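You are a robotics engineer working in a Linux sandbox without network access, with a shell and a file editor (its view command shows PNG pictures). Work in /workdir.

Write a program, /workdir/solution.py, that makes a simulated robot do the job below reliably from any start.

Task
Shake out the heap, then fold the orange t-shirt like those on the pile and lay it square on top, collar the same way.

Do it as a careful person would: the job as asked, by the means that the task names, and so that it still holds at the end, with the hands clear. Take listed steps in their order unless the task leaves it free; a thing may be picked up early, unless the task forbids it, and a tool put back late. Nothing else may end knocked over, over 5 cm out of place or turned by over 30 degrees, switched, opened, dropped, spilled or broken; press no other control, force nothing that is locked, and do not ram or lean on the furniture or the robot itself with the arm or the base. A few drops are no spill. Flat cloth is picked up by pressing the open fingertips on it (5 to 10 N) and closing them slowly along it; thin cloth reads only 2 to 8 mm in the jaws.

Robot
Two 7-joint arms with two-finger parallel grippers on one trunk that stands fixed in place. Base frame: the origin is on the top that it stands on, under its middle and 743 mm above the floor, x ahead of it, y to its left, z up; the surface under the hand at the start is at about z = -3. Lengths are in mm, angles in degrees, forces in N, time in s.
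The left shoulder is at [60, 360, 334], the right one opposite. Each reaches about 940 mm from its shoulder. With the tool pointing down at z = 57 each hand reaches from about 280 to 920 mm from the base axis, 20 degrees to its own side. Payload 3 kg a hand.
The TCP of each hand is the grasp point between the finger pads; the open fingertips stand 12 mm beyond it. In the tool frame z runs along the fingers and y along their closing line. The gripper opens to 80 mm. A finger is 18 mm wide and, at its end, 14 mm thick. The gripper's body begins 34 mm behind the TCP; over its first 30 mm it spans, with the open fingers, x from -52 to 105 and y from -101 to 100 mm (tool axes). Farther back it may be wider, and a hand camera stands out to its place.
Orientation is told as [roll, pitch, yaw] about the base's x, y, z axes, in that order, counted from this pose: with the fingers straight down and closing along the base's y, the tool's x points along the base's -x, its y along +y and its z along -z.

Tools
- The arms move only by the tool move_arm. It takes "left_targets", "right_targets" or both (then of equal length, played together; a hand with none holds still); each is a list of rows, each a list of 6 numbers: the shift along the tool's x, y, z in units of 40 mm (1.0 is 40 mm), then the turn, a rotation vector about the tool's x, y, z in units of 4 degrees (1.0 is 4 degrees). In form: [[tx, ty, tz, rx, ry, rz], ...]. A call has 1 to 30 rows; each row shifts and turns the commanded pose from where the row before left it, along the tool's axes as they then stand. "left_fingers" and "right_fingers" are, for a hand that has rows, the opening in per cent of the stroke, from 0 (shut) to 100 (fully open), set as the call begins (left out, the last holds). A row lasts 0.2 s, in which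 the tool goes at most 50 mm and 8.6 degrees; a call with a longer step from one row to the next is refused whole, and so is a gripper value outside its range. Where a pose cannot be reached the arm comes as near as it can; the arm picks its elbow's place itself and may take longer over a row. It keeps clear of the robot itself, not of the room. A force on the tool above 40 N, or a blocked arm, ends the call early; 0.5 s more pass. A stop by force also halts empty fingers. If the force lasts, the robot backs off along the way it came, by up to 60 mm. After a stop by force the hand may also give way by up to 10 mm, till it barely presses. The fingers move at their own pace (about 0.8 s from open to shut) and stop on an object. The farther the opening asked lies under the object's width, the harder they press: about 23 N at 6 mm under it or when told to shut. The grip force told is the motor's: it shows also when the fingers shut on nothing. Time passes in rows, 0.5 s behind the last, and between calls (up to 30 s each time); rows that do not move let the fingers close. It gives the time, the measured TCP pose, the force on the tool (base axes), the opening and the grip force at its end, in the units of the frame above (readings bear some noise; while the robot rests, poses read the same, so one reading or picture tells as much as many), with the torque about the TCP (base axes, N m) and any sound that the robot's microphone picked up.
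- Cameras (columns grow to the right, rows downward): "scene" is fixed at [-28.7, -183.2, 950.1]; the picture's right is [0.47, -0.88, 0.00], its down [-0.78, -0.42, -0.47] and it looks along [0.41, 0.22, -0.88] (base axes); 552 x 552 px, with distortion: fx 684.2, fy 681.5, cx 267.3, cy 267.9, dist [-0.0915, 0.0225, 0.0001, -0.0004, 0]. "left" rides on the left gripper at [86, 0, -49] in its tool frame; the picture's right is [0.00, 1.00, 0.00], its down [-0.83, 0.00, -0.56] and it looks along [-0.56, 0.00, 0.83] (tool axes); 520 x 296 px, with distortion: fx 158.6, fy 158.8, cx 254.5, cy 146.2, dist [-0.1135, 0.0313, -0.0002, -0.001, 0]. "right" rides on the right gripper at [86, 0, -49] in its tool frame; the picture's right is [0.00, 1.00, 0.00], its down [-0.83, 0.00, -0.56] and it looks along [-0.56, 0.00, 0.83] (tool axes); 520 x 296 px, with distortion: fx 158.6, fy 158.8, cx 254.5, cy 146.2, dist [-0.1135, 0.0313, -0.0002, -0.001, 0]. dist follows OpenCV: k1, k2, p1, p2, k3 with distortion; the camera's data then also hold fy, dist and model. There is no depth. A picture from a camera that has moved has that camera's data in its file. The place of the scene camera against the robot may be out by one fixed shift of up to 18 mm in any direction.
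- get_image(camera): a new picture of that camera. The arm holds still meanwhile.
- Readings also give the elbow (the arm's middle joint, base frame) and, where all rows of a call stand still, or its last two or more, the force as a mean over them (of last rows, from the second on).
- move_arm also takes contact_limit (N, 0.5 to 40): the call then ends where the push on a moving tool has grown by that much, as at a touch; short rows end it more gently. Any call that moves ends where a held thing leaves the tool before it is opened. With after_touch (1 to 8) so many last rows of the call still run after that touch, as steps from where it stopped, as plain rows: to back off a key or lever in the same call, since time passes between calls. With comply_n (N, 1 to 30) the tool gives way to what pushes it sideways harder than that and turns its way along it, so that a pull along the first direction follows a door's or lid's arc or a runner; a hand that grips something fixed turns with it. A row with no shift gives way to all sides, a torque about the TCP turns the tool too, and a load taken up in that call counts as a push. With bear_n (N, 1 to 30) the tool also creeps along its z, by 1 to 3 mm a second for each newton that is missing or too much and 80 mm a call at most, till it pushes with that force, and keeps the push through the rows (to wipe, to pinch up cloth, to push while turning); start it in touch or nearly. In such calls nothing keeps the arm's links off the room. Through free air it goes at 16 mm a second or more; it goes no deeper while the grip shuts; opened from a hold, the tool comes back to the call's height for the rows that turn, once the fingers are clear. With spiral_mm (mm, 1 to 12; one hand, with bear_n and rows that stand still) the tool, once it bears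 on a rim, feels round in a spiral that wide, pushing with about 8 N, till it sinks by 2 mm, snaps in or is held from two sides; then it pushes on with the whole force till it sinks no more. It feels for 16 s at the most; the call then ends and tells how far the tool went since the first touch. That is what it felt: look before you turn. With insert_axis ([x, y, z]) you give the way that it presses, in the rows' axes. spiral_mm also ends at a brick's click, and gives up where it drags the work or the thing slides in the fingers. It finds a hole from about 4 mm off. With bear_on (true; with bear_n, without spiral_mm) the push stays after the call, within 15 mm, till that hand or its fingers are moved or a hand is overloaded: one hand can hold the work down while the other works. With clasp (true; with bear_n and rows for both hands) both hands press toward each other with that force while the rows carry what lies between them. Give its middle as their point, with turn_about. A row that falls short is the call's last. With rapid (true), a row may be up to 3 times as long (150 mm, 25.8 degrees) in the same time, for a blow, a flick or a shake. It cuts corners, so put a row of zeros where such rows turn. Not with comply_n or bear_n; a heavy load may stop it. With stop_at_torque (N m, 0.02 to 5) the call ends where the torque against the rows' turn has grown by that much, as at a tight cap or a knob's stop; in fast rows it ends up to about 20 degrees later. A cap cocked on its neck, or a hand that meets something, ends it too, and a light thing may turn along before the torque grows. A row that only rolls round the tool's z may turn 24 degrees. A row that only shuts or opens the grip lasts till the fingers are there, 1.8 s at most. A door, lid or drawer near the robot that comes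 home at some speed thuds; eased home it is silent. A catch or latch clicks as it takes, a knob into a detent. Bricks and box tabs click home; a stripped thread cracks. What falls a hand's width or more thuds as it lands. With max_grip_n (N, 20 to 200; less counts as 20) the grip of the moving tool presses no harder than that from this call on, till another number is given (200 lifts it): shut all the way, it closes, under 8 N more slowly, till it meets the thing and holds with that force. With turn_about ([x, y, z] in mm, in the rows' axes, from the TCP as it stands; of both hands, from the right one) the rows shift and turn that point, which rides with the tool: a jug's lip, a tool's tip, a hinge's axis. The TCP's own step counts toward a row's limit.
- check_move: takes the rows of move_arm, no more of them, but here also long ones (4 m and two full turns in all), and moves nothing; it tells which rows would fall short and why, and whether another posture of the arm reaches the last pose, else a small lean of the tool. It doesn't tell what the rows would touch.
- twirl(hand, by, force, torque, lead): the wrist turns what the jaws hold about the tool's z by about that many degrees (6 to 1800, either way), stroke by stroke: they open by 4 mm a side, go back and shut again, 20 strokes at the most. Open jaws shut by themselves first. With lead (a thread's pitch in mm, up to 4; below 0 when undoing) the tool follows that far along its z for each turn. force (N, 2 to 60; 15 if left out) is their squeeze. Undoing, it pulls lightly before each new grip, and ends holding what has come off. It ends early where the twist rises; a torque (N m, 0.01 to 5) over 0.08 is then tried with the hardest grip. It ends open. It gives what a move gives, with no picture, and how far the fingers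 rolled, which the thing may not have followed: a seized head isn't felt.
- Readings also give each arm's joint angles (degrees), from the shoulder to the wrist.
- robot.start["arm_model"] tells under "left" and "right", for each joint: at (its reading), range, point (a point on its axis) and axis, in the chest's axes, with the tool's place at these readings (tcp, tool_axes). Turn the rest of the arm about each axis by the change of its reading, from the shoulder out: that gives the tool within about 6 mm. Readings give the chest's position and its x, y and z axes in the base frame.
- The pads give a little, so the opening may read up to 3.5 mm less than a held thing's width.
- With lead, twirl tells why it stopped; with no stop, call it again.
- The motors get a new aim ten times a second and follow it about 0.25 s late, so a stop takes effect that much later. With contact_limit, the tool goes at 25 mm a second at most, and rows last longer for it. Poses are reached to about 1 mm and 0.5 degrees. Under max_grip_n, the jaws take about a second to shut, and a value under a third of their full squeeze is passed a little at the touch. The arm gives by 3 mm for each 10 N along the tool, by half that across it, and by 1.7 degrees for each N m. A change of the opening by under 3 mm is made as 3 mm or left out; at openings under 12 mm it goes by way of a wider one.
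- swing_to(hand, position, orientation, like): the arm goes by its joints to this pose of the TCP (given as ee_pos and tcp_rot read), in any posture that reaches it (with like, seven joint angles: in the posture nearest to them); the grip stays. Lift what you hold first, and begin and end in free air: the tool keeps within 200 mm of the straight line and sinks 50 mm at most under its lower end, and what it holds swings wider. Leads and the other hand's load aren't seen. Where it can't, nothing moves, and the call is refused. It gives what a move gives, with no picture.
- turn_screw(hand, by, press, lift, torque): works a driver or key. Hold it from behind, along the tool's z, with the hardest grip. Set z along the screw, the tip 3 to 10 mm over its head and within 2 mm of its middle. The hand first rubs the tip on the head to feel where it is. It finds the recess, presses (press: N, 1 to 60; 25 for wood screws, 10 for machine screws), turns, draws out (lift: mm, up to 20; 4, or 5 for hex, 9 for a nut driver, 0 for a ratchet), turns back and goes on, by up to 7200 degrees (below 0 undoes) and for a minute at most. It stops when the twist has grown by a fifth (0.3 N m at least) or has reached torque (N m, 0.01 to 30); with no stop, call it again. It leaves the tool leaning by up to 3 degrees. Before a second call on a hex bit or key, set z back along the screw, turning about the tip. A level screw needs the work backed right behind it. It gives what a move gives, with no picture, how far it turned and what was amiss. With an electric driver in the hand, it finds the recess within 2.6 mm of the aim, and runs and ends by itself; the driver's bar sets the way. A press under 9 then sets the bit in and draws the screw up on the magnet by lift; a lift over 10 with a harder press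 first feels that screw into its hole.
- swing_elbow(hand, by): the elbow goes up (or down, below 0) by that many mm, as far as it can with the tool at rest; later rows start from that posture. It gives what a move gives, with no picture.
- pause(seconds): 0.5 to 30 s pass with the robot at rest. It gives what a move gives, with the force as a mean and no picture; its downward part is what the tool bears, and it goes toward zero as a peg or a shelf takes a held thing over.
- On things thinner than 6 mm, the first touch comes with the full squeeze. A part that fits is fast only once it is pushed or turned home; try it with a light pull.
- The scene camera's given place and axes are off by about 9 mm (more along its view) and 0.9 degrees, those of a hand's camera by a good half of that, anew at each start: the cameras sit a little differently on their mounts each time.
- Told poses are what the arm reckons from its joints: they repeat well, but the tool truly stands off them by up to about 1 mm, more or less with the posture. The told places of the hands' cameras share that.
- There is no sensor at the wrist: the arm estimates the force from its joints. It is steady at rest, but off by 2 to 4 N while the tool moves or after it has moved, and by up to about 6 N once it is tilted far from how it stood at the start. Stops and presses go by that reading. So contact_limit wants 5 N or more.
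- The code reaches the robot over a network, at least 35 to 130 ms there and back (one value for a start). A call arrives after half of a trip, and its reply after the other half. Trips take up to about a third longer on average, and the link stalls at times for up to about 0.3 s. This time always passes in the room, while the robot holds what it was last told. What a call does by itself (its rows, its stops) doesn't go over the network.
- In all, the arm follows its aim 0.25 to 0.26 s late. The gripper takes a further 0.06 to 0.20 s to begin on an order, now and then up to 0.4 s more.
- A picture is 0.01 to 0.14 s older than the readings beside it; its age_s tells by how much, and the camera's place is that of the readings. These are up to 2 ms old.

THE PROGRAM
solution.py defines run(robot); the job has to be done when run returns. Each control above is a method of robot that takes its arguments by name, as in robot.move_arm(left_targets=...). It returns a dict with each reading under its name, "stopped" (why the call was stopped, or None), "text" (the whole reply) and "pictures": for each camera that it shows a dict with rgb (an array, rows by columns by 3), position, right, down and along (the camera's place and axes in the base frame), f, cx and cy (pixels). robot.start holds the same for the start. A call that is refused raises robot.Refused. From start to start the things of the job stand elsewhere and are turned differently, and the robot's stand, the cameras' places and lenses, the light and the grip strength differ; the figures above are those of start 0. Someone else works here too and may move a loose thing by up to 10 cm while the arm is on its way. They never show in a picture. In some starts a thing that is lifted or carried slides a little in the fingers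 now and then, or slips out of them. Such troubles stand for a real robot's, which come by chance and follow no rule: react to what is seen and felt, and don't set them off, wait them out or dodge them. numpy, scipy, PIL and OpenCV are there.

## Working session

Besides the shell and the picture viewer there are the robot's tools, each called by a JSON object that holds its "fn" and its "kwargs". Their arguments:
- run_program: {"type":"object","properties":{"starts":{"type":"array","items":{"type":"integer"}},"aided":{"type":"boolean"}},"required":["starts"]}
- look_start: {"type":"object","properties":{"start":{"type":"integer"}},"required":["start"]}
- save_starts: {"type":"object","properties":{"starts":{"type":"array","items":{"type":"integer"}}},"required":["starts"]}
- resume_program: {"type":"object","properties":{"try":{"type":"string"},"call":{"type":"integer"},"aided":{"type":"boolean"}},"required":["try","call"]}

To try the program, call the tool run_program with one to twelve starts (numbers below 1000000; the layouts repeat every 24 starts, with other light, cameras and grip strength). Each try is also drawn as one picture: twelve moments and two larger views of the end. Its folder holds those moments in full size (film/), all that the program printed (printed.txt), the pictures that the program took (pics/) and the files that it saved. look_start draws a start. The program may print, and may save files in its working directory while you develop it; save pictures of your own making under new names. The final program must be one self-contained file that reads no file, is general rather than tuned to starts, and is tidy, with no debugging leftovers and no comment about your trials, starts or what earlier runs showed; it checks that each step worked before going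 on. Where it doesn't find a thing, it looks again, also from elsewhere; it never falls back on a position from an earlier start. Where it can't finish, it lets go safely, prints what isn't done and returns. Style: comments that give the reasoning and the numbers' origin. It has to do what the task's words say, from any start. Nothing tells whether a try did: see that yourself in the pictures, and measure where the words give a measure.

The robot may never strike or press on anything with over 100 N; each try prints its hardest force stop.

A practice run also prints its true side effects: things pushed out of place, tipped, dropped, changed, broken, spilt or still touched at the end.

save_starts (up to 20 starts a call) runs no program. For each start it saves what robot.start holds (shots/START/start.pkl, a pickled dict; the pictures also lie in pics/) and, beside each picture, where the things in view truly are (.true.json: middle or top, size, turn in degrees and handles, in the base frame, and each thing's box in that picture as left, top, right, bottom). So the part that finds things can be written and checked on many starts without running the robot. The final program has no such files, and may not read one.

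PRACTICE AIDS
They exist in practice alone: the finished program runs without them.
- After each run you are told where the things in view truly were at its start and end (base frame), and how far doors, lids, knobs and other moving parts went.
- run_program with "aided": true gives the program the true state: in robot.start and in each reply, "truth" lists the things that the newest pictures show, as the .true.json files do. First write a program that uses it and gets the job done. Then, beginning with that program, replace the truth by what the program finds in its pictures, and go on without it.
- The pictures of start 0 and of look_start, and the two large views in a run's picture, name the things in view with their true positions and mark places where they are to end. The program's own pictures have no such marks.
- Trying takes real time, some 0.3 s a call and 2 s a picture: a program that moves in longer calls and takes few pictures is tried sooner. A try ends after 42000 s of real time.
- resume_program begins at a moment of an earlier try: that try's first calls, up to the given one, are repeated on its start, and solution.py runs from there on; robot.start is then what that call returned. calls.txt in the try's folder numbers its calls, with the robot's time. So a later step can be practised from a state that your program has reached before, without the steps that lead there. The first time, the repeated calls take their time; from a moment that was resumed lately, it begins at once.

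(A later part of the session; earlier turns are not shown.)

```bash
cd /workdir && for d in runs/041_*; do echo "$d: $(grep -E 'FLAT' $d/log.txt | sed -E 's/\[([0-9]+)s\] FLAT (\w+) flaw ([0-9]+)\.[0-9]*.*/\1:\2:\3/' | sed 's/False/b/;s/True/F/' | tr '\n' ' ') | fold $(grep -m1 FOLD $d/log.txt | cut -d' ' -f1) print $(grep -m1 PRINT $d/log.txt | cut -d' ' -f1) end $(tail -1 $d/log.txt | cut -d' ' -f1)"; done; cat dev/ed.py; cat dev/folds.py; head -5 runs/041_start89/calls.txt; cat dev/res.sh
```

```text
runs/041_start33: 1215:b:19  | fold [1219s] print  end [2420s]
runs/041_start46: 1137:b:79 1476:b:90 1879:b:70 2383:b:29  | fold [2411s] print [3339s] end [4353s]
runs/041_start48: 1389:b:32 1779:b:89 2661:b:19  | fold [2665s] print [3356s] end [3685s]
runs/041_start49: 1096:b:75 1485:b:66 1812:b:52 2136:b:35 2455:b:18  | fold [2460s] print [3299s] end [3580s]
runs/041_start55: 1220:b:38 1646:b:28 1994:b:13  | fold [1998s] print [2916s] end [3423s]
runs/041_start62: 1307:b:60 1647:b:45 2036:b:14  | fold [2042s] print [3023s] end [3826s]
runs/041_start63: 1136:b:28 1269:b:28 1542:b:24  | fold [1546s] print [2403s] end [3573s]
runs/041_start64:  | fold  print  end [3183s]
runs/041_start77: 1189:F:11 1538:b:10  | fold [1543s] print [2283s] end [3546s]
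runs/041_start83: 1101:b:32 1384:b:55 1706:b:15  | fold [1710s] print [2387s] end [3192s]
runs/041_start89: 1174:b:12  | fold [1178s] print [2040s] end [2920s]
runs/041_start90: 1785:b:43 2135:b:47 2470:b:64 2799:b:59  | fold  print  end [3171s]
def sub(f,a,b):
    s=open(f).read(); assert a in s,(f,a); open(f,'w').write(s.replace(a,b))
def between(f,a,b,new):
    s=open(f).read(); i=s.index(a); j=s.index(b,i) if b else len(s); open(f,'w').write(s[:i]+new+s[j:])
B,A,V,S,P,J=['/workdir/src/'+n+'.py' for n in ('10_base','20_arms','30_vision','35_shirt','40_plan','50_job')]
# folds.py out size run N.. : the looks during folding, turned to the shirt's frame, with pinch and release points
import sys,re; sys.path.insert(0,'/workdir/dev')
from show import *
ims=[];names=[]; size=int(sys.argv[2])
for n in sys.argv[4:]:
    dd=f'runs/{sys.argv[3]}_start{n}'; P=re.split(r'LOOK (\d+) ',open(dd+'/log.txt').read())[1:]
    for k,a in zip(P[::2],P[1::2]):
        if 'fold>bear' not in a: continue
        F=Frame.at(np.array(re.findall(r'FOLD \[(.*?)\]',a)[0].split(),float)); d=loadlook(f'{dd}/look{int(k):02d}.pkl')
        g=Grid((235,0),290,580/size); g.xy=F.to_base(g.xy); im=topdown(d,g)
        def dot(p,col,r=2): cv2.circle(im,tuple(np.int32(g.index(F.to_local(p[:2]))[::-1].round()).tolist()),r,col,-1)
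        for p in d['truth']['shirt']['own_corners']: dot(p,(255,0,0))
        txt=''
        for pat,col in (('fold>pinch',(0,0,0)),('fold>bear',(255,255,255))):
            for p,w in re.findall(r'[lr]:(\[.*?\]) F\[.*?\] w([\d.]+)',[l for l in a.split('\n') if pat in l][-1]):
                p=eval(p); dot(p,col)
                if pat=='fold>bear': txt+=' %s%s p%d'%('hc'[int(F.to_local(p[:2])[0]>200)],w,p[4])
        ims.append(im[::-1,::-1]); names.append(n+txt)
tile(ims,6,sys.argv[1],names)
1 1.9 s swing_to
2 4.1 s swing_to
3 4.9 s move_arm
4 5.0 s get_image
5 5.1 s get_image
rm -f /tmp/a.png /tmp/b.png view/a.jpg; d=$(ls -d runs/$1*); date +%R; grep -v "t=\|swing" $d/log.txt | cut -c1-170 | tail -${2:-6}; python3 dev/pw.py $1; python3 dev/snaps.py /tmp/a.png 8 1.05 $d/snap*; REACH=${REACH:-280} NOFIT=1 python3 dev/show.py /tmp/b.png 5 318 $d:1:
python3 -c "
import cv2,numpy as np
a,b=cv2.imread('/tmp/a.png'),cv2.imread('/tmp/b.png');w=max(a.shape[1],b.shape[1])
cv2.imwrite('view/a.jpg',np.vstack([np.pad(x,((0,0),(0,w-x.shape[1]),(0,0))) for x in(a,b)]))"
```

```bash
cd /workdir && for r in 038 041; do for d in runs/${r}_*; do echo "$d $(stat -c %y $d/look01.pkl | cut -c12-19) $(stat -c %y $d/log.txt | cut -c12-19) $(tail -1 $d/log.txt | cut -d' ' -f1)"; done; done; grep -E "LOOK|press>touch|touch" runs/041_start49/log.txt | tail -14 | cut -c1-260
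```

```text
runs/038_start24 06:36:01 07:15:15 [2379s]
runs/038_start25 06:36:02 07:10:41 [2105s]
runs/038_start28 06:36:01 07:15:09 [2373s]
runs/038_start31 06:36:27 07:26:17 [3016s]
runs/038_start32 06:36:04 07:19:46 [2650s]
runs/038_start36 06:36:25 07:21:41 [2741s]
runs/038_start38 06:36:26 07:00:17 [1481s]
runs/038_start40 06:36:30 07:17:30 [2492s]
runs/038_start42 06:36:27 07:06:19 [1822s]
runs/038_start43 06:36:04 07:16:55 [2478s]
runs/038_start44 06:36:21 07:22:05 [2765s]
runs/038_start53 06:36:36 07:17:54 [2513s]
runs/041_start33 08:00:47 08:40:44 [2420s]
runs/041_start46 08:01:11 09:13:15 [4353s]
runs/041_start48 08:01:06 09:02:06 [3685s]
runs/041_start49 08:01:06 09:00:22 [3580s]
runs/041_start55 08:00:47 08:57:25 [3423s]
runs/041_start62 08:01:24 09:04:27 [3826s]
runs/041_start63 08:00:56 08:59:56 [3573s]
runs/041_start64 08:00:51 08:53:26 [3183s]
runs/041_start77 08:00:56 08:59:30 [3546s]
runs/041_start83 08:01:13 08:53:55 [3192s]
runs/041_start89 08:01:09 08:49:22 [2920s]
runs/041_start90 08:00:51 08:53:13 [3171s]
[2821s] t=462.8 press>touch 12 None {'contact_limit': 6} stopped in row 4 (left hand): the force on the tool changed by as much as was asked; the c l:[236.8, -33.0, 9.9, -38.5, -0.3, -0.5] F[0.2, -0.9, 1.9] w80.0 J[ 64  25   1 147]
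[2876s] LOOK 12 ([[187.0, 104.0, 13.0], [296.0, 185.0, 6.0], [374.0, -188.0, 9.0], [414.0, -193.0, 9.0]], [477.0, -247.0, -5.0], 0.54, 23.0)
[2921s] t=489.2 press>touch 27 None {'contact_limit': 6} stopped in row 19 (left hand): the force on the tool changed by as much as was asked; the  r:[433.7, -191.0, 11.0, 119.9, 0.1, -0.1] F[-2.2, -0.1, 2.9] w80.0 J[ 27  23  -1 150] l:[276.1, 84.4, 10.2, -60.
[2937s] t=490.5 press>touch 12 None {'contact_limit': 6} stopped in row 4 (right hand): the force on the tool changed by as much as was asked; the  r:[433.9, -191.0, 10.9, 119.9, 0.1, -0.1] F[-2.2, -0.3, 3.5] w80.0 J[ 27  23  -1 150]
[2973s] LOOK 13 ([[194.0, 140.0, 13.0], [309.0, 211.0, 6.0], [355.0, -168.0, 9.0], [394.0, -176.0, 10.0]], [452.0, -235.0, -5.0], 0.55, 23.0)
[3037s] t=513.0 press>touch 17 None {'contact_limit': 6} stopped in row 9 (right hand): the force on the tool changed by as much as was asked; the  r:[365.8, -269.4, 9.3, 25.2, 2.2, 4.6] F[-0.9, -1.3, 1.5] w39.8 J[ 12  18   9 162] l:[522.4, -201.7, 10.2, -154.
[3062s] t=514.5 press>touch 12 None {'contact_limit': 6} stopped in row 4 (left hand): the force on the tool changed by as much as was asked; the c l:[522.1, -201.6, 9.8, -154.7, -14.9, -4.4] F[1.8, 0.1, 1.1] w40.2 J[42 63  8 65]
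[3135s] LOOK 14 ([[195.0, 138.0, 13.0], [310.0, 210.0, 6.0], [353.0, -167.0, 10.0], [393.0, -174.0, 10.0]], [451.0, -232.0, -5.0], 0.54, 23.0)
[3175s] t=543.8 press>touch 16 None {'contact_limit': 6} stopped in row 8 (right hand): the force on the tool changed by as much as was asked; the  r:[360.8, -261.2, 9.9, 25.1, 3.4, 1.6] F[-1.1, 0.2, 3.7] w44.9 J[ 15  18   3 164] l:[517.9, -194.4, 11.1, -155.0
[3184s] t=545.0 press>touch 12 None {'contact_limit': 6} stopped in row 3 (left hand): the force on the tool changed by as much as was asked; the c l:[517.5, -194.1, 11.1, -155.0, -16.6, -1.7] F[1.3, 0.2, 0.6] w46.4 J[40 60  9 72]
[3299s] LOOK 15 ([[187.0, 154.0, 14.0], [304.0, 231.0, 6.0], [364.0, 94.0, 2.0], [298.0, 98.0, 1.0]], [254.0, 193.0, 0.0], 0.28, 30.0)
[3352s] t=590.7 press>touch 27 None {'contact_limit': 6} stopped in row 16 (left hand): the force on the tool changed by as much as was asked; the  l:[415.8, 43.1, 14.0, -153.2, -5.3, -4.4] F[2.4, -0.8, 3.3] w39.8 J[ 36  28   4 135] r:[256.0, -36.9, 13.6, 26.7
[3368s] t=592.1 press>touch 14 None {'contact_limit': 6} stopped in row 4 (right hand): the force on the tool changed by as much as was asked; the  r:[256.0, -37.0, 13.0, 26.7, -11.9, 5.0] F[0.4, -2.1, 3.7] w39.4 J[  1  32  40 148]
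[3580s] LOOK 16 ([[447.0, 113.0, -5.0], [522.0, 341.0, 38.0], [594.0, 244.0, 40.0], [499.0, 167.0, 52.0]], [501.0, 259.0, 40.0], 0.33, 67.0)
```

```bash
cd /workdir && cat dev/show.py && cat dev/ends.py && cat dev/tile.py && ls runs/041_start64/*.pkl
```

```text
# show.py out cols size dir[:looks]... : top-down maps of saved looks with mask, fit and truth
import sys,pickle,glob,os; sys.path.insert(0,'/workdir/dev')
from sol import *
from tile import tile
def loadlook(f):
    d=pickle.load(open(f,'rb')); V=[]
    for p,c in d['views']:
        cam=HandCamera.__new__(HandCamera); cam.__dict__.update(c); V.append(View(p,cam))
    d['V']=V; d['table']=Frame(*d['table']); d['pile']=Frame(*d['pile']); return d
def rgbmap(v,xy,z):
    o=[]
    for k in range(3):
        l=np.float32(v.picture['rgb'][...,k]); l[v.camera.blind]=np.nan; v.layers['t']=l; o.append(v.on_plane('t',xy,z))
    return np.stack(o,-1)
def topdown(d,g,z=None):
    V=sorted(d['V'],key=lambda v:norm(v.position[:2]-g.xy.mean((0,1))))
    im=None
    for v in V:
        m=rgbmap(v,g.xy,d['z']+4 if z is None else z); im=m if im is None else np.where(np.isnan(im),m,im)
    return np.ascontiguousarray(np.nan_to_num(im).astype(np.uint8)[...,::-1])
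def draw(f,size=300,fit=True,reach=400):
    d=loadlook(f); c=find_cloth(d['V'],d['table'],d['z'],d['pile'])
    g=Grid(c.middle if c else (400,0),reach,2*reach/size); im=topdown(d,g); txt=''
    def pl(p,col): cv2.polylines(im,[np.int32(g.index(p)[:,::-1]*16)],True,col,1,cv2.LINE_AA,4)
    if c and fit:
        for p in c.edge[::2]: cv2.circle(im,tuple(np.int32(g.index(p)[::-1].round()).tolist()),0,(0,0,0),-1)
        if c.area>80000:
            lie=fit_lie(c); pl(lie.place(FLAT.edge),(255,255,0)); txt=' m%.0f'%lie.misfit(c)
        txt+=' a%.0f p%d'%(c.area/1000,c.shows_print())
    t=d['truth'].get('shirt')
    if t:
        for p,col in zip(t['own_corners']+[t['neck']],[(255,0,0),(255,0,0),(0,255,0),(0,255,0),(255,0,255)]): cv2.circle(im,tuple(np.int32(g.index(p[:2])[::-1].round()).tolist()),2,col,-1)
    return im[::-1,::-1],f.split('start')[-1].replace('/look',':')[:-4]+txt
if __name__=='__main__':
    fs=[]
    for a in sys.argv[4:]:
        dd,_,ks=a.partition(':'); al=sorted(glob.glob(dd+'/look*.pkl'))
        fs+=eval('al[%s]'%ks) if ':' in ks else [al[int(k)-(int(k)>0)] for k in ks.split(',')] if ks else al
    r=[draw(f,int(sys.argv[3]),not os.environ.get('NOFIT'),int(os.environ.get('REACH',400))) for f in fs]
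    tile([x[0] for x in r],int(sys.argv[2]),sys.argv[1],[x[1] for x in r])
# ends.py out cols size dir[:looks] : top-down views about the pile (at its top's height) with truth
import sys; sys.path.insert(0,'/workdir/dev')
from show import *
from judge import judge
size=int(sys.argv[3]); ims=[]; names=[]
for a in sys.argv[4:]:
    dd,_,ks=a.partition(':'); al=sorted(glob.glob(dd+'/look*.pkl'))
    for f in [al[int(k)-(int(k)>0)] for k in (ks or '-1').split(',')]:
        d=loadlook(f); P=d['pile']; R=int(os.environ.get('REACH',240)); g=Grid((R-190,0),R,2*R/size); loc=g.xy; g.xy=P.to_base(loc); im=topdown(d,g,d['z']+52)
        def px(p): return np.int32(g.index(P.to_local(np.array(p,ndmin=2)[:,:2]))[:,::-1]*16)
        T=d['truth']
        if T.get('pile'): cv2.polylines(im,[px(Frame(T['pile']['centre'][:2],T['pile']['yaw']+90).to_base(PACKET.outline))],True,(0,0,0),1,cv2.LINE_AA,4)
        else: cv2.polylines(im,[px(P.to_base(PACKET.outline))],True,(0,0,0),1,cv2.LINE_AA,4)
        if t:=T.get('shirt'):
            cv2.polylines(im,[px(t['corners'])],True,(255,255,0),1,cv2.LINE_AA,4)
            for p,col in zip(t['own_corners']+[t['neck']],[(255,0,0),(255,0,0),(0,255,0),(0,255,0),(255,0,255)]): cv2.circle(im,tuple((px(p)[0]//16).tolist()),2,col,-1)
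        ims.append(im[::-1,::-1]); names.append(f.split('start')[-1].replace('/look',':')[:-4])
tile(ims,int(sys.argv[2]),sys.argv[1],names)
import sys,cv2,numpy as np,os
def tile(ims,cols,out,names=None):
    h=max(i.shape[0] for i in ims); w=max(i.shape[1] for i in ims)
    rows=(len(ims)+cols-1)//cols
    o=np.zeros((rows*h,cols*w,3),np.uint8)
    for k,i in enumerate(ims):
        if i.ndim==2: i=np.dstack([i]*3)
        i=np.ascontiguousarray(i).copy()
        if names: cv2.putText(i,str(names[k]),(3,16),0,.55,(0,0,0),3); cv2.putText(i,str(names[k]),(3,16),0,.55,(0,255,255),1)
        o[k//cols*h:k//cols*h+i.shape[0],k%cols*w:k%cols*w+i.shape[1]]=i
    cv2.imwrite(out,o,[cv2.IMWRITE_JPEG_QUALITY,92] if out.endswith('jpg') else [])
if __name__=='__main__':
    out,cols,sc=sys.argv[1],int(sys.argv[2]),float(sys.argv[3])
    fs=sys.argv[4:]
    ims=[cv2.imread(f) for f in fs]
    ims=[cv2.resize(i,None,fx=sc*296/i.shape[0],fy=sc*296/i.shape[0],interpolation=cv2.INTER_CUBIC if sc*296>i.shape[0] else cv2.INTER_AREA) for i in ims]
    tile(ims,cols,out,[os.path.basename(f)[:-4] for f in fs])
runs/041_start64/look01.pkl
runs/041_start64/look02.pkl
runs/041_start64/look03.pkl
runs/041_start64/look04.pkl
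runs/041_start64/look05.pkl
runs/041_start64/look06.pkl
runs/041_start64/look07.pkl
runs/041_start64/look08.pkl
runs/041_start64/look09.pkl
```

```bash
cd /workdir && cat > dev/t21.py <<'E'
import sys; sys.path.insert(0,'/workdir/dev')
from show import *
ims=[];names=[]
for f in sys.argv[1:]:
    d=loadlook('runs/'+f+'.pkl'); c=find_cloth(d['V'],d['table'],d['z'],d['pile'])
    g=Grid(c.middle,400,800/260)
    def gm(m,lo,hi): return np.uint8(np.clip((np.nan_to_num(m,nan=lo)-lo)/(hi-lo),0,1)*255)[::-1,::-1]
    for v in d['V'][:2]:
        ims+= [np.nan_to_num(rgbmap(v,g.xy,0)).astype(np.uint8)[::-1,::-1,::-1], gm(v.on_plane('orange',g.xy,0),-.5,1.5)]; names+=[f[-12:],'orange']
        t=d['truth']['shirt']; 
        for p in (c.middle, c.middle+(0,380),c.middle-(0,380)): print(rgbmap(v,p[None,None],0).ravel(),end=' ')
        print()
    ims+=[gm(c.grid.sample(np.nan_to_num(c.orange),g.xy),-.5,1), gm(c.grid.sample(c.depth,g.xy),-1,1)]; names+=['fused','mask']
tile(ims,6,'view/a.jpg',names)
E
bash dev/build.sh dev/hook.py; python3 dev/t21.py 041_start64/look04 041_start64/look07
```

```text
[251.34375 183.875   104.625  ] [216.28711 166.28711 106.19043] [255.      227.31445 184.2168 ] 
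[244.5625 174.3125  98.625 ] [202.86328 146.05664  87.96289] [241.32812 198.6211  147.1289 ] 
[254.15625  196.15625  114.078125] [214.45312 167.70312 107.19922] [167.1289  139.53516 100.53711] 
[253.47266 188.9082  105.87891] [216.72656 160.2539   96.78516] [203.88184 171.46582 125.05957] 
```

View /workdir/view/a.jpg

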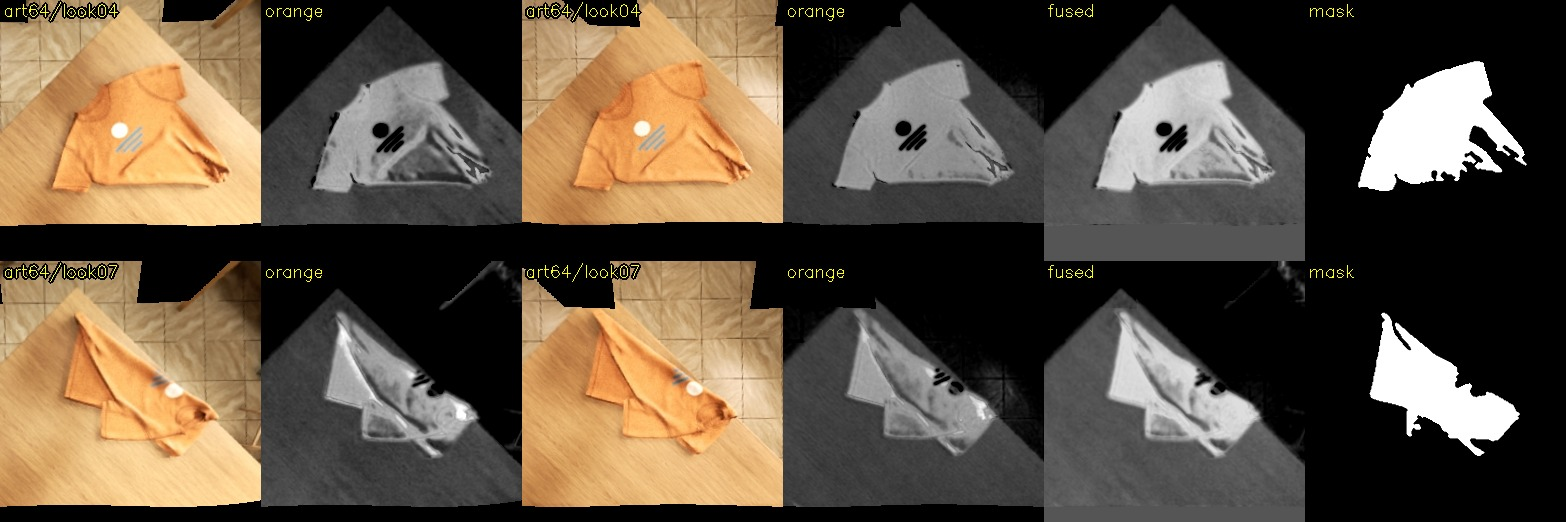

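```bash
cd /workdir && cat > dev/t22.py <<'E'
import sys; sys.path.insert(0,'/workdir/dev')
from show import *
for dd in sorted(glob.glob('runs/041_*')+glob.glob('runs/038_*')):
    d=loadlook(dd+'/look03.pkl'); c=find_cloth(d['V'],d['table'],d['z'],d['pile']); g=c.grid
    on=depth_in_box(d['table'].to_local(g.xy),TABLE_SIZE); s=dd[-2:]
    for v in d['V'][:2]:
        m=rgbmap(v,g.xy,0); R,G,B=np.moveaxis(m,-1,0); y=(G-B)/np.interp(G,*WOOD_CURVE)
        cl=(c.depth>10)&(c.orange>0); wd=(c.depth<-20)&(c.depth>-150)&(on>20)&(abs(c.orange)<.3)
        s+=' | R%3.0f clip%.2f y cloth %s wood %s r%.2f'%(np.nanmedian(R[cl]),np.mean(R[cl]>250),np.nanpercentile(y[cl],[5,50]).round(1),np.nanpercentile(y[wd],[50,95]).round(1),np.nanmedian(y[cl])/np.nanmedian(y[wd]))
    print(s)
E
python3 dev/t22.py
```

```text
24 | R195 clip0.00 y cloth [1.3 1.5] wood [1.2 1.5] r1.20 | R207 clip0.00 y cloth [1.3 1.5] wood [1.3 1.7] r1.18
25 | R216 clip0.00 y cloth [1.3 1.6] wood [1.2 1.8] r1.32 | R212 clip0.00 y cloth [1.3 1.7] wood [1.2 1.5] r1.41
28 | R163 clip0.00 y cloth [1.2 1.3] wood [1.  1.1] r1.34 | R185 clip0.00 y cloth [1.2 1.5] wood [1.1 1.2] r1.32
31 | R219 clip0.00 y cloth [1.4 2.1] wood [1.6 1.8] r1.33 | R216 clip0.00 y cloth [1.4 2.2] wood [1.8 2.2] r1.20
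32 | R220 clip0.00 y cloth [1.2 1.9] wood [1.3 1.6] r1.45 | R225 clip0.00 y cloth [1.2 1.9] wood [1.3 1.6] r1.51
36 | R195 clip0.00 y cloth [1.1 1.5] wood [1.1 1.4] r1.29 | R230 clip0.22 y cloth [1.3 1.8] wood [1.4 1.9] r1.28
38 | R204 clip0.00 y cloth [1.3 1.7] wood [1.3 1.5] r1.38 | R226 clip0.00 y cloth [1.3 2.1] wood [1.7 2. ] r1.23
40 | R227 clip0.00 y cloth [1.3 2.1] wood [1.4 1.7] r1.48 | R232 clip0.02 y cloth [1.3 2.2] wood [1.6 1.8] r1.42
42 | R195 clip0.00 y cloth [1.3 1.6] wood [1.3 1.6] r1.18 | R193 clip0.00 y cloth [1.3 1.6] wood [1.3 1.5] r1.16
43 | R244 clip0.26 y cloth [1.5 2.6] wood [1.7 2.1] r1.51 | R223 clip0.00 y cloth [1.4 2.1] wood [1.4 1.7] r1.45
44 | R193 clip0.00 y cloth [1.2 1.5] wood [1.3 1.4] r1.17 | R172 clip0.00 y cloth [1.1 1.4] wood [1.1 1.2] r1.22
53 | R224 clip0.00 y cloth [1.4 2. ] wood [1.4 1.8] r1.47 | R208 clip0.00 y cloth [1.3 1.8] wood [1.3 1.6] r1.36
33 | R182 clip0.00 y cloth [1.2 1.4] wood [1.1 1.3] r1.31 | R160 clip0.00 y cloth [1.2 1.3] wood [1.  1.1] r1.32
46 | R180 clip0.00 y cloth [1.2 1.5] wood [1.1 1.3] r1.34 | R220 clip0.00 y cloth [1.3 1.9] wood [1.5 1.8] r1.30
48 | R171 clip0.00 y cloth [1.2 1.4] wood [1.2 1.4] r1.18 | R171 clip0.00 y cloth [1.2 1.4] wood [1.2 1.5] r1.19
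49 | R201 clip0.00 y cloth [1.2 1.6] wood [1.2 1.5] r1.29 | R214 clip0.00 y cloth [1.3 1.7] wood [1.2 1.4] r1.35
55 | R254 clip0.74 y cloth [1.9 3.1] wood [2.4 3. ] r1.31 | R220 clip0.00 y cloth [1.4 2. ] wood [1.6 1.7] r1.29
62 | R202 clip0.00 y cloth [1.2 1.7] wood [1.2 1.4] r1.45 | R210 clip0.00 y cloth [1.3 1.8] wood [1.4 1.7] r1.29
63 | R184 clip0.00 y cloth [1.3 1.5] wood [1.2 1.4] r1.24 | R195 clip0.00 y cloth [1.2 1.6] wood [1.2 1.5] r1.28
64 | R224 clip0.17 y cloth [1.4 1.8] wood [1.9 2.4] r0.97 | R222 clip0.08 y cloth [1.4 1.8] wood [1.9 2.1] r0.98
77 | R213 clip0.00 y cloth [1.3 1.9] wood [1.6 1.9] r1.19 | R185 clip0.00 y cloth [1.3 1.6] wood [1.3 1.5] r1.17
83 | R240 clip0.24 y cloth [1.5 2.3] wood [1.7 2.1] r1.34 | R226 clip0.00 y cloth [1.4 2.1] wood [1.6 1.9] r1.30
89 | R221 clip0.00 y cloth [1.3 1.9] wood [1.5 1.8] r1.23 | R205 clip0.00 y cloth [1.3 1.6] wood [1.4 1.6] r1.21
90 | R184 clip0.00 y cloth [1.3 1.5] wood [1.2 1.4] r1.28 | R225 clip0.01 y cloth [1.3 1.9] wood [1.6 1.9] r1.24
```

```bash
cd /workdir && cat > /tmp/e.py <<'E'
import sys; sys.path.insert(0,'dev')
from ed import *
sub(V,'''        redness = (red - green) / np.interp(green, *WOOD_CURVE)
''','''        # Where red clips, it is guessed: on bright cloth and wood, red - green is 0.9 of green - blue.
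        trust = np.interp(red, (246, 253), (1, 0.1))
        red += (1 - trust) * np.maximum(green + 0.9 * (green - blue) - red, 0)
        redness = (red - green) / np.interp(green, *WOOD_CURVE)
''')
sub(V,'''            "green": green, "redness": redness, "hue": hue,
''','''            "green": green, "redness": redness, "hue": hue, "trust": trust,
''')
sub(V,'''            "trust": np.interp(red, (246, 253), (1, 0.1)),      # colour is lost where red clips
''','')
sub(V,'''            self.layers["orange"] = ((self.layers["redness"] / wood["redness"] - 1) / 0.55
                                     + np.maximum(self.layers["hue"] - wood["hue"], -0.11) / 0.11) / 2
''','''            redness, hue, trust = (self.layers[name] for name in ("redness", "hue", "trust"))
            self.layers["orange"] = ((redness / wood["redness"] - 1) / 0.55
                                     + trust * np.maximum(hue - wood["hue"], -0.11) / 0.11) / (1 + trust)
''')
E
python3 /tmp/e.py; bash dev/build.sh dev/hook.py; sed -i 's/800\/260/800\/190/' dev/t21.py; python3 dev/t21.py 041_start64/look04 041_start64/look07 041_start64/look09 041_start55/look06 041_start83/look04 038_start43/look04 >/dev/null
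```

```text
(no output)
```

View /workdir/view/a.jpg

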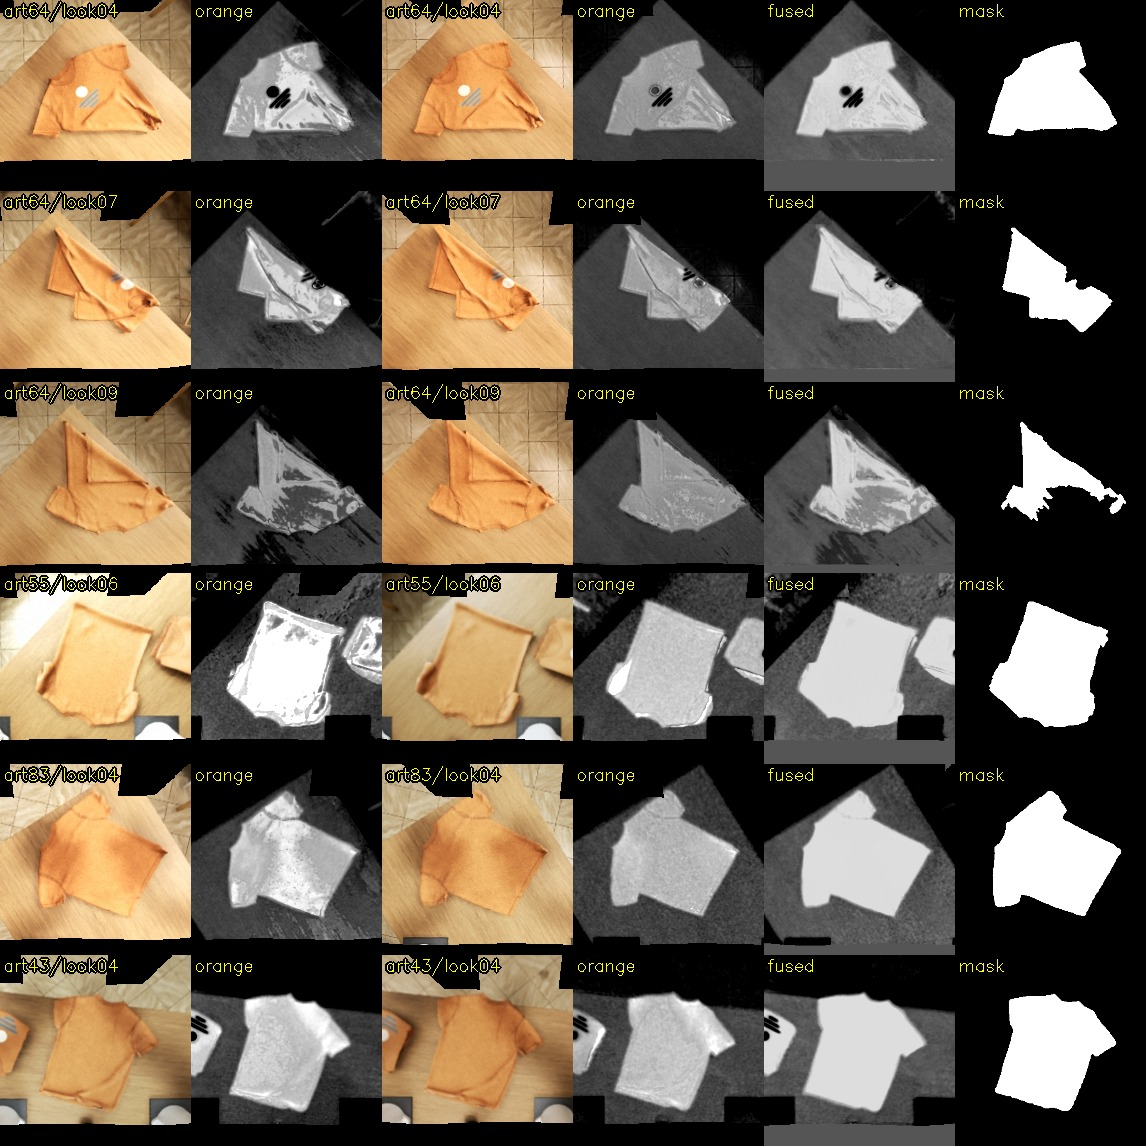

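```bash
cd /workdir && cat > /tmp/e.py <<'E'
import sys; sys.path.insert(0,'dev')
from ed import *
sub(V,'''        # Where red clips, it is guessed: on bright cloth and wood, red - green is 0.9 of green - blue.
''','''        # Where red clips, it is guessed from green and blue, by a line through bright cloth, wood and white.
''')
sub(V,'green + 0.9 * (green - blue) - red','green + 1.2 * (green - blue) - 25 - red')
sub(S,'''    def patch(orange, level):
        mask = largest_part(opened((orange > level) & (on_table > -50) & ~hidden, 3))
        return ndimage.binary_fill_holes(~opened(~mask, 3))

    rough = patch(fused(views, grid.xy, table_z + 4), 0.45)
    for view in views:
        view.learn_wood(grid.xy, table_z, (on_table > 20) & (grid.depth_in(rough | hidden) < -15))
    orange = fused(views, grid.xy, table_z + 4)
    mask = patch(orange, 0.45)
''','''    def patch(level):
        orange = fused(views, grid.xy, table_z + 4)
        mask = largest_part(opened((orange > level) & (on_table > -50) & ~hidden, 3))
        return ndimage.binary_fill_holes(~opened(~mask, 3)), orange

    # In bright light the cloth stands out less.
    rough, _ = patch(np.interp(mean_seen([view.on_plane("green", grid.xy, table_z) for view in views]), (130, 165), (0.45, 0.25)))
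    for view in views:
        view.learn_wood(grid.xy, table_z, (on_table > 20) & (grid.depth_in(rough | hidden) < -15))
    mask, orange = patch(0.45)
''')
E
cp dev/sol.py /tmp/sol_old.py; python3 /tmp/e.py; bash dev/build.sh dev/hook.py
cat > dev/t23.py <<'E'
import sys; sys.path.insert(0,'/workdir/dev')
from show import *
# masks against the truth: own corners and neck must be near the mask
bad=[]
for f in sorted(sum((glob.glob(f'runs/{r}_*/look*.pkl') for r in sys.argv[1:]),[])):
    d=loadlook(f); t=d['truth'].get('shirt')
    if not t or t['top_z']>50 and t['lies_open']<.4: continue
    c=find_cloth(d['V'],d['table'],d['z'],d['pile'])
    if not c: print(f,'none'); continue
    r=c.area/FLAT.area/t['lies_open']; bad.append((r,f[5:]))
bad.sort(); print(np.percentile([b[0] for b in bad],[5,25,50,75,95])*100); print([(round(r,2),f) for r,f in bad[:6]+bad[-6:]])
E
time python3 dev/t23.py 038 041
```

```text
[102.46481213 105.1507645  106.7442703  107.87705361 110.02189423]
[(np.float64(0.82), '041_start64/look06.pkl'), (np.float64(0.97), '041_start64/look07.pkl'), (np.float64(0.99), '041_start64/look05.pkl'), (np.float64(1.0), '041_start64/look08.pkl'), (np.float64(1.0), '038_start43/look11.pkl'), (np.float64(1.0), '041_start64/look09.pkl'), (np.float64(1.1), '038_start25/look03.pkl'), (np.float64(1.1), '038_start36/look07.pkl'), (np.float64(1.11), '041_start62/look07.pkl'), (np.float64(1.11), '041_start62/look11.pkl'), (np.float64(1.11), '041_start62/look03.pkl'), (np.float64(1.11), '041_start46/look13.pkl')]
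real	1m17.303s
user	0m57.169s
sys	0m19.272s
```

```bash
cd /workdir && python3 dev/t21.py 041_start64/look06 041_start64/look09 041_start64/look04
```

```text
[253.91016 203.73047 124.24414] [212.1875  163.96875 104.0625 ] [255.     230.625  188.6875] 
[252.75195 184.8164  103.81641] [212.73926 155.70801  94.70801] [247.54688 205.35156 154.11719] 
[231.82031 169.875    96.82031] [190.0332  147.8457   94.49805] [131.49316  103.009766  68.853516] 
[243.51172 173.6289   95.62891] [199.28418 144.17676  86.28418] [226.65234 200.54688 166.13281] 
[214.02344 198.51172 171.42578] [217.58594  170.27148  108.990234] [224.70703 191.02734 145.08984] 
[170.3125 171.1875 159.3125] [206.10938  149.76562   90.109375] [240.5625  197.5625  146.64062] 
```

View /workdir/view/a.jpg

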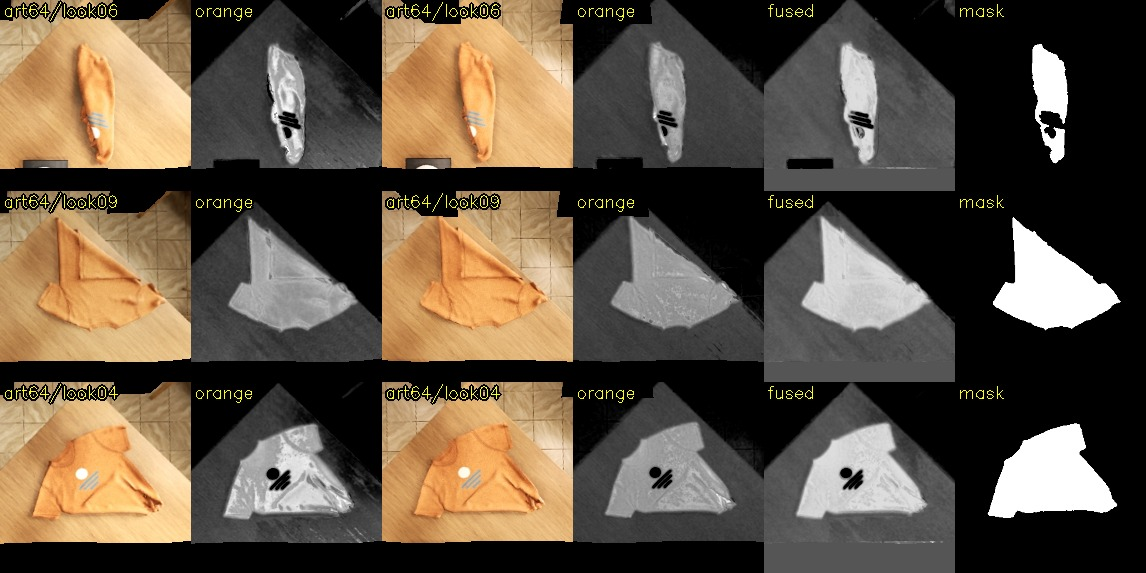

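```bash
cd /workdir && cat > /tmp/e.py <<'E'
import sys; sys.path.insert(0,'dev')
from ed import *
sub(S,'''        mask = largest_part(opened((orange > level) & (on_table > -50) & ~hidden, 3))
''','''        inked = ndimage.binary_dilation((orange < -0.5) & (on_table > 20), iterations=2) & ~opened(~(orange > level), 25)
        mask = largest_part(opened(((orange > level) | inked) & (on_table > -50) & ~hidden, 3))
''')
E
python3 /tmp/e.py; bash dev/build.sh dev/hook.py
cat > dev/t24.py <<'E'
import sys; sys.path.insert(0,'/workdir/dev')
from show import *
L=[]
for f in sorted(sum((glob.glob(f'runs/{r}_*/look*.pkl') for r in sys.argv[1:]),[])):
    d=loadlook(f); t=d['truth'].get('shirt')
    if not t or t['lies_open']<.795: continue
    c=find_cloth(d['V'],d['table'],d['z'],d['pile']); lie=fit_lie(c); F=FLAT.fit(c,lie.frame)
    if FLAT.flaw(c,F)>17 and not (L and norm(L[-1][3].origin-F.origin)<6): L.append((f,c,lie,F))
pickle.dump(L,open('dev/near.pkl','wb')); print(len(L))
E
python3 dev/t24.py 038 041
cat > dev/t25.py <<'E'
import sys; sys.path.insert(0,'/workdir/dev')
from show import *
ims=[];names=[]; size=225
for f,c,lie,F in pickle.load(open('dev/near.pkl','rb')):
    d=loadlook(f); g=Grid((235,0),310,620/size); g.xy=F.to_base(g.xy); im=topdown(d,g)
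    im=np.uint8(np.clip(128+2.2*(np.float32(im[...,1])-cv2.GaussianBlur(np.float32(im[...,1]),(0,0),9))-25*(c.grid.sample(c.depth,g.xy)<0),0,255)); im=np.dstack([im]*3)
    px=lambda p: np.int32(g.index(F.to_local(np.array(p,ndmin=2)[:,:2]))[:,::-1]*16)
    cv2.polylines(im,[px(F.to_base(FLAT.outline))],True,(255,255,0),1,cv2.LINE_AA,4)
    for p in d['truth']['shirt']['own_corners']: cv2.circle(im,tuple((px(p)[0]//16).tolist()),2,(0,0,255) if p[2]-d['z']>6 else (255,0,0),-1)
    if 'strokes' in globals():
        for k,(a,b) in enumerate(strokes(c,F)): cv2.arrowedLine(im,*[tuple((px(p)[0]//16).tolist()) for p in (a,b)],(0,255,0) if k else (0,255,255),1,cv2.LINE_AA,tipLength=.3)
    ims.append(im[::-1,::-1]); names.append(f.split('start')[-1].replace('/look',':')[:-4]+' f%.0f m%.0f a%.0f'%(FLAT.flaw(c,F),lie.misfit(c),100*c.area/FLAT.area))
tile(ims,7,'view/a.jpg',names)
E
python3 dev/t25.py
```

```text
40
```

View /workdir/view/a.jpg

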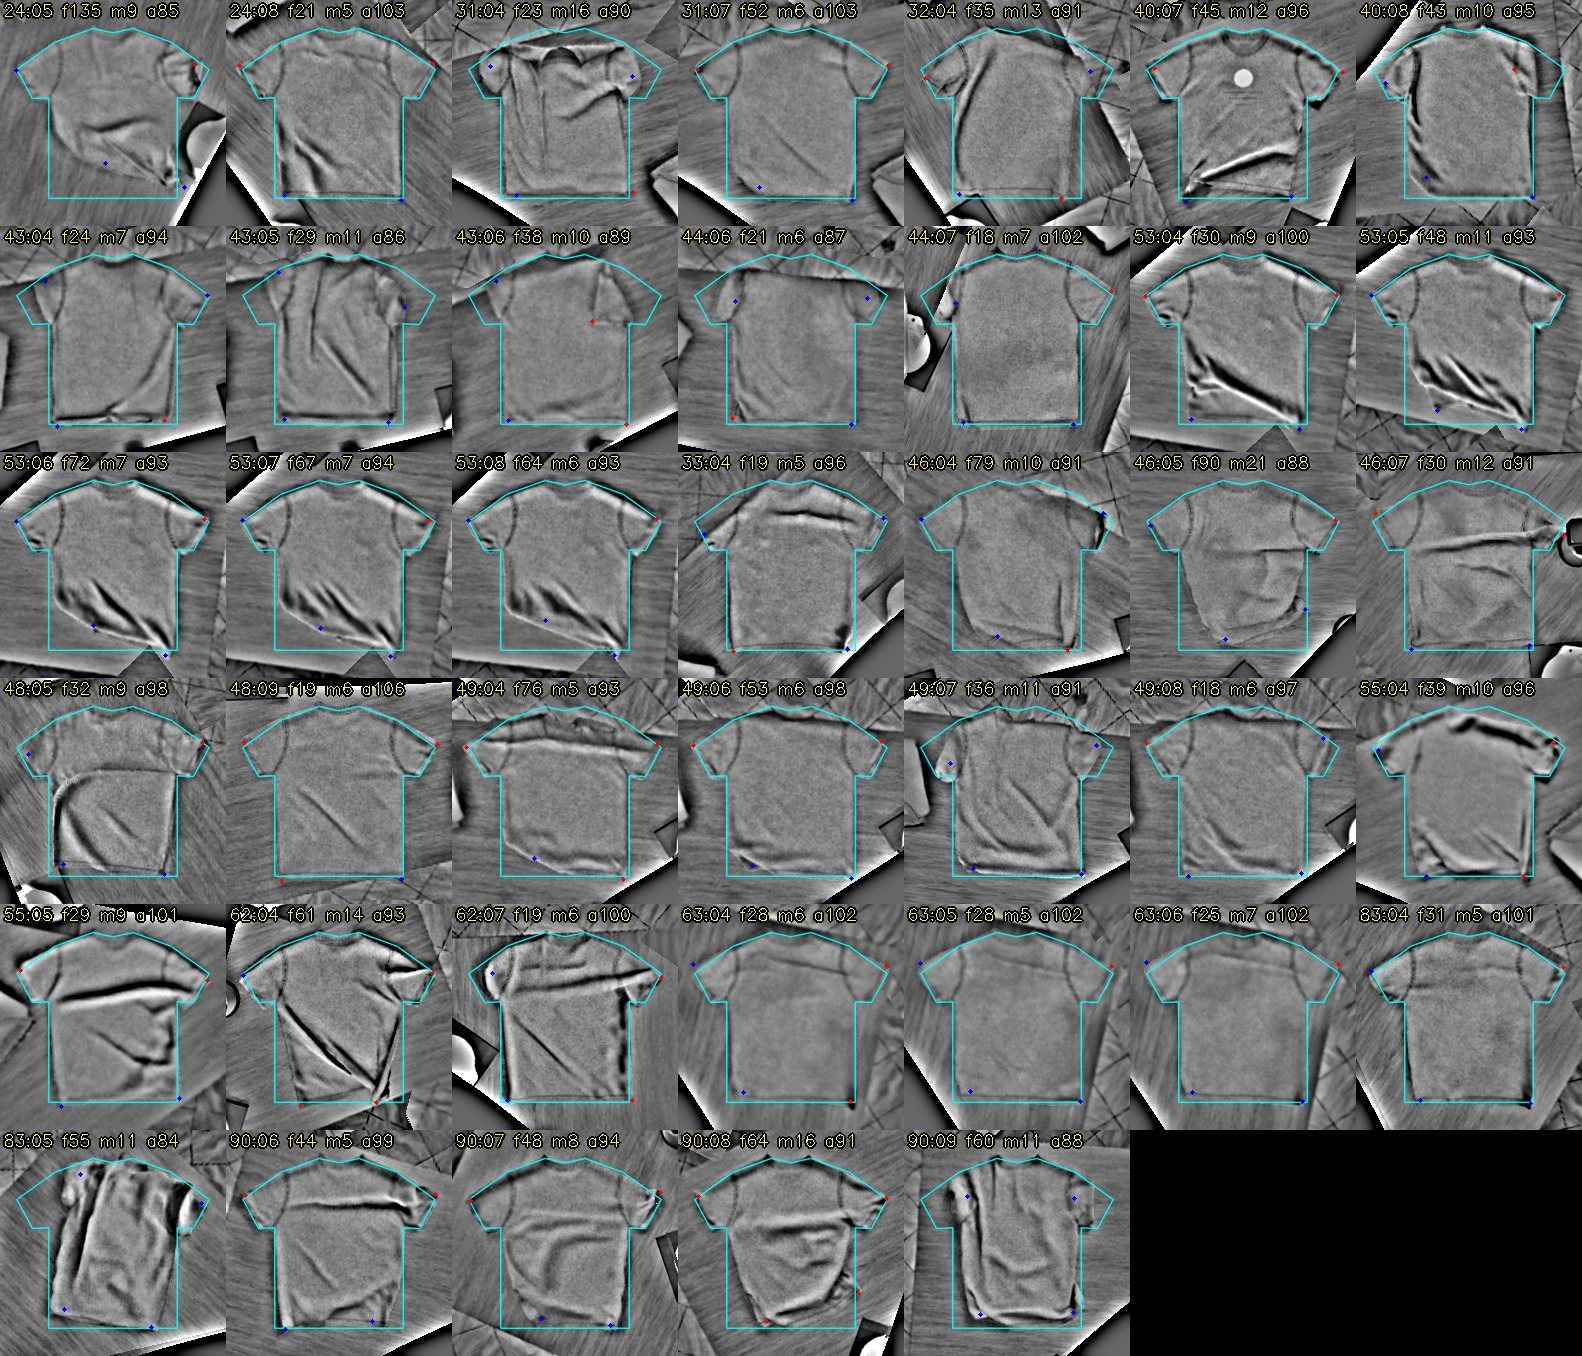

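```bash
cd /workdir && python3 dev/ends.py view/a.jpg 4 380 runs/041_start{89,49,55,63,77,83,62}:-1 runs/041_start63:-2; for n in 63 77 83 62 46; do echo == $n; grep -E "STACK|PRINT|SLID|READY|FAIL" runs/041_start$n/log.txt | sed -n '/PRINT/,$p' | cut -c1-200; grep -v "^ \|true\|^-" runs/041_start$n/printed.txt | head -4 | cut -c1-200; done
```

```text
== 63
[2403s] PRINT (array([-15.5,   2.7]), -0.6330780413757395)
[2481s] READY -26 ['right', 'left'] mastL@7=-11 piler@8=14 arms@9=22
[3202s] STACK (array([ -6.7, -12.1]), -3.5774789405098204) (array([50.4, -6.4]), -9.540405044402462) 69.94395033154302
[3210s] READY 27 ['right'] fingr@0=-177 mastR@2=27 piler@10=79
[3376s] STACK (array([ 8.7, -1.7]), 18.953397825448462) (array([ 8.7, -1.7]), 18.953397825448462) 50.18279713076274
[3378s] READY 42 ['right'] fingr@0=-55 jointR@0=42 piler@10=79
[3573s] STACK (array([-4.6, -8.4]), 3.115840806501467) (array([-4.6, -8.4]), 3.115840806501467) 15.224440339687874
Taking the shirt up again: a pinch caught no cloth
The shirt is folded and lies on the pile.
== 77
[2283s] PRINT (array([7.5, 2.1]), 0.7866883813987897)
[2488s] READY -29 ['left'] jointL@4=67 jointR@0=161 mastR@0=177
[2656s] SLID (array([-3.3, -9. ]), -38.17453712933752)
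[2662s] STACK (array([ 0.9, -1.7]), 2.7381871464639858) (array([541.6, 596.4]), 3.011574125328366) 602.9411051603905
[2822s] READY -46 ['right', 'left'] piler@8=-19 pilel@7=-16 mastL@7=9
[3446s] FAIL a hand fell short of its aim {'left': array([ -93.7,  -33.2,  237.5, -170.8,  -23.5,  -66.7])} t: 687.0 | left_ee_pos: [-93.5, -33.3, 148.7] | left_tcp_rot: [-66.7, -23.5, -170.8] | left_
[3546s] STACK (array([-84.5, -13.3]), 8.163273909376443) (array([10.6,  2.5]), 0.2458279876257734) 11.087587264502247
The shirt is folded and lies on the pile.
== 83
[2387s] PRINT (array([ 4.6, -5. ]), -3.186460996558651)
[2485s] READY -22 ['right', 'left'] pilel@7=-17 mastL@7=9 arms@5=12
[3115s] FAIL a hand fell short of its aim {'left': array([-120.6,   -7.6,  237.6, -312.8,  -12.6,   67.4])} t: 494.6 | left_ee_pos: [-120.1, -8.1, 200.3] | left_tcp_rot: [67.4, -12.6, 47.2] | left_con
[3189s] STACK (array([ 25.3, 139.9]), -5.121540505593288) (array([ 25.3, 139.9]), -5.121540505593316) 151.17042433424575
Not done: the folded shirt lies 151 mm off the pile's edges
== 62
[3023s] PRINT (array([ 6.4, -4.7]), -5.2257832332931)
[3091s] READY -38 ['left'] mastL@0=139 arms@0=146 jointR@0=161
[3276s] SLID (array([-85.5,  10.1]), 73.78288119013357)
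[3279s] STACK (array([ 12.9, -11.7]), -20.266014301365686) (array([420.1, 568.5]), -21.80949247573062) 621.4901948888128
[3405s] READY -24 ['right', 'left'] pilel@7=-4 piler@8=6 mastL@7=6
[3768s] FAIL a hand fell short of its aim {'right': array([-390.2,  -43. ,   61.4,   36.2,    2.4,  -20.1])} t: 754.9 | left_ee_pos: [-196.1, -45.3, 235.8] | left_tcp_rot: [-37.4, -76.8, 177.0] | left
Taking the folded shirt up again: a hand fell short of its aim
Beginning anew: the arms are in each other's way
Not done: the shirt is not folded and on the pile
== 46
[3339s] PRINT (array([-0.5,  4.5]), -4.164871820118378)
[3592s] READY -103 ['right', 'left'] mastR@9=-7 arms@5=-6 piler@9=33
Beginning anew: no hand can get over that spot
Not done: the shirt is not folded and on the pile
```

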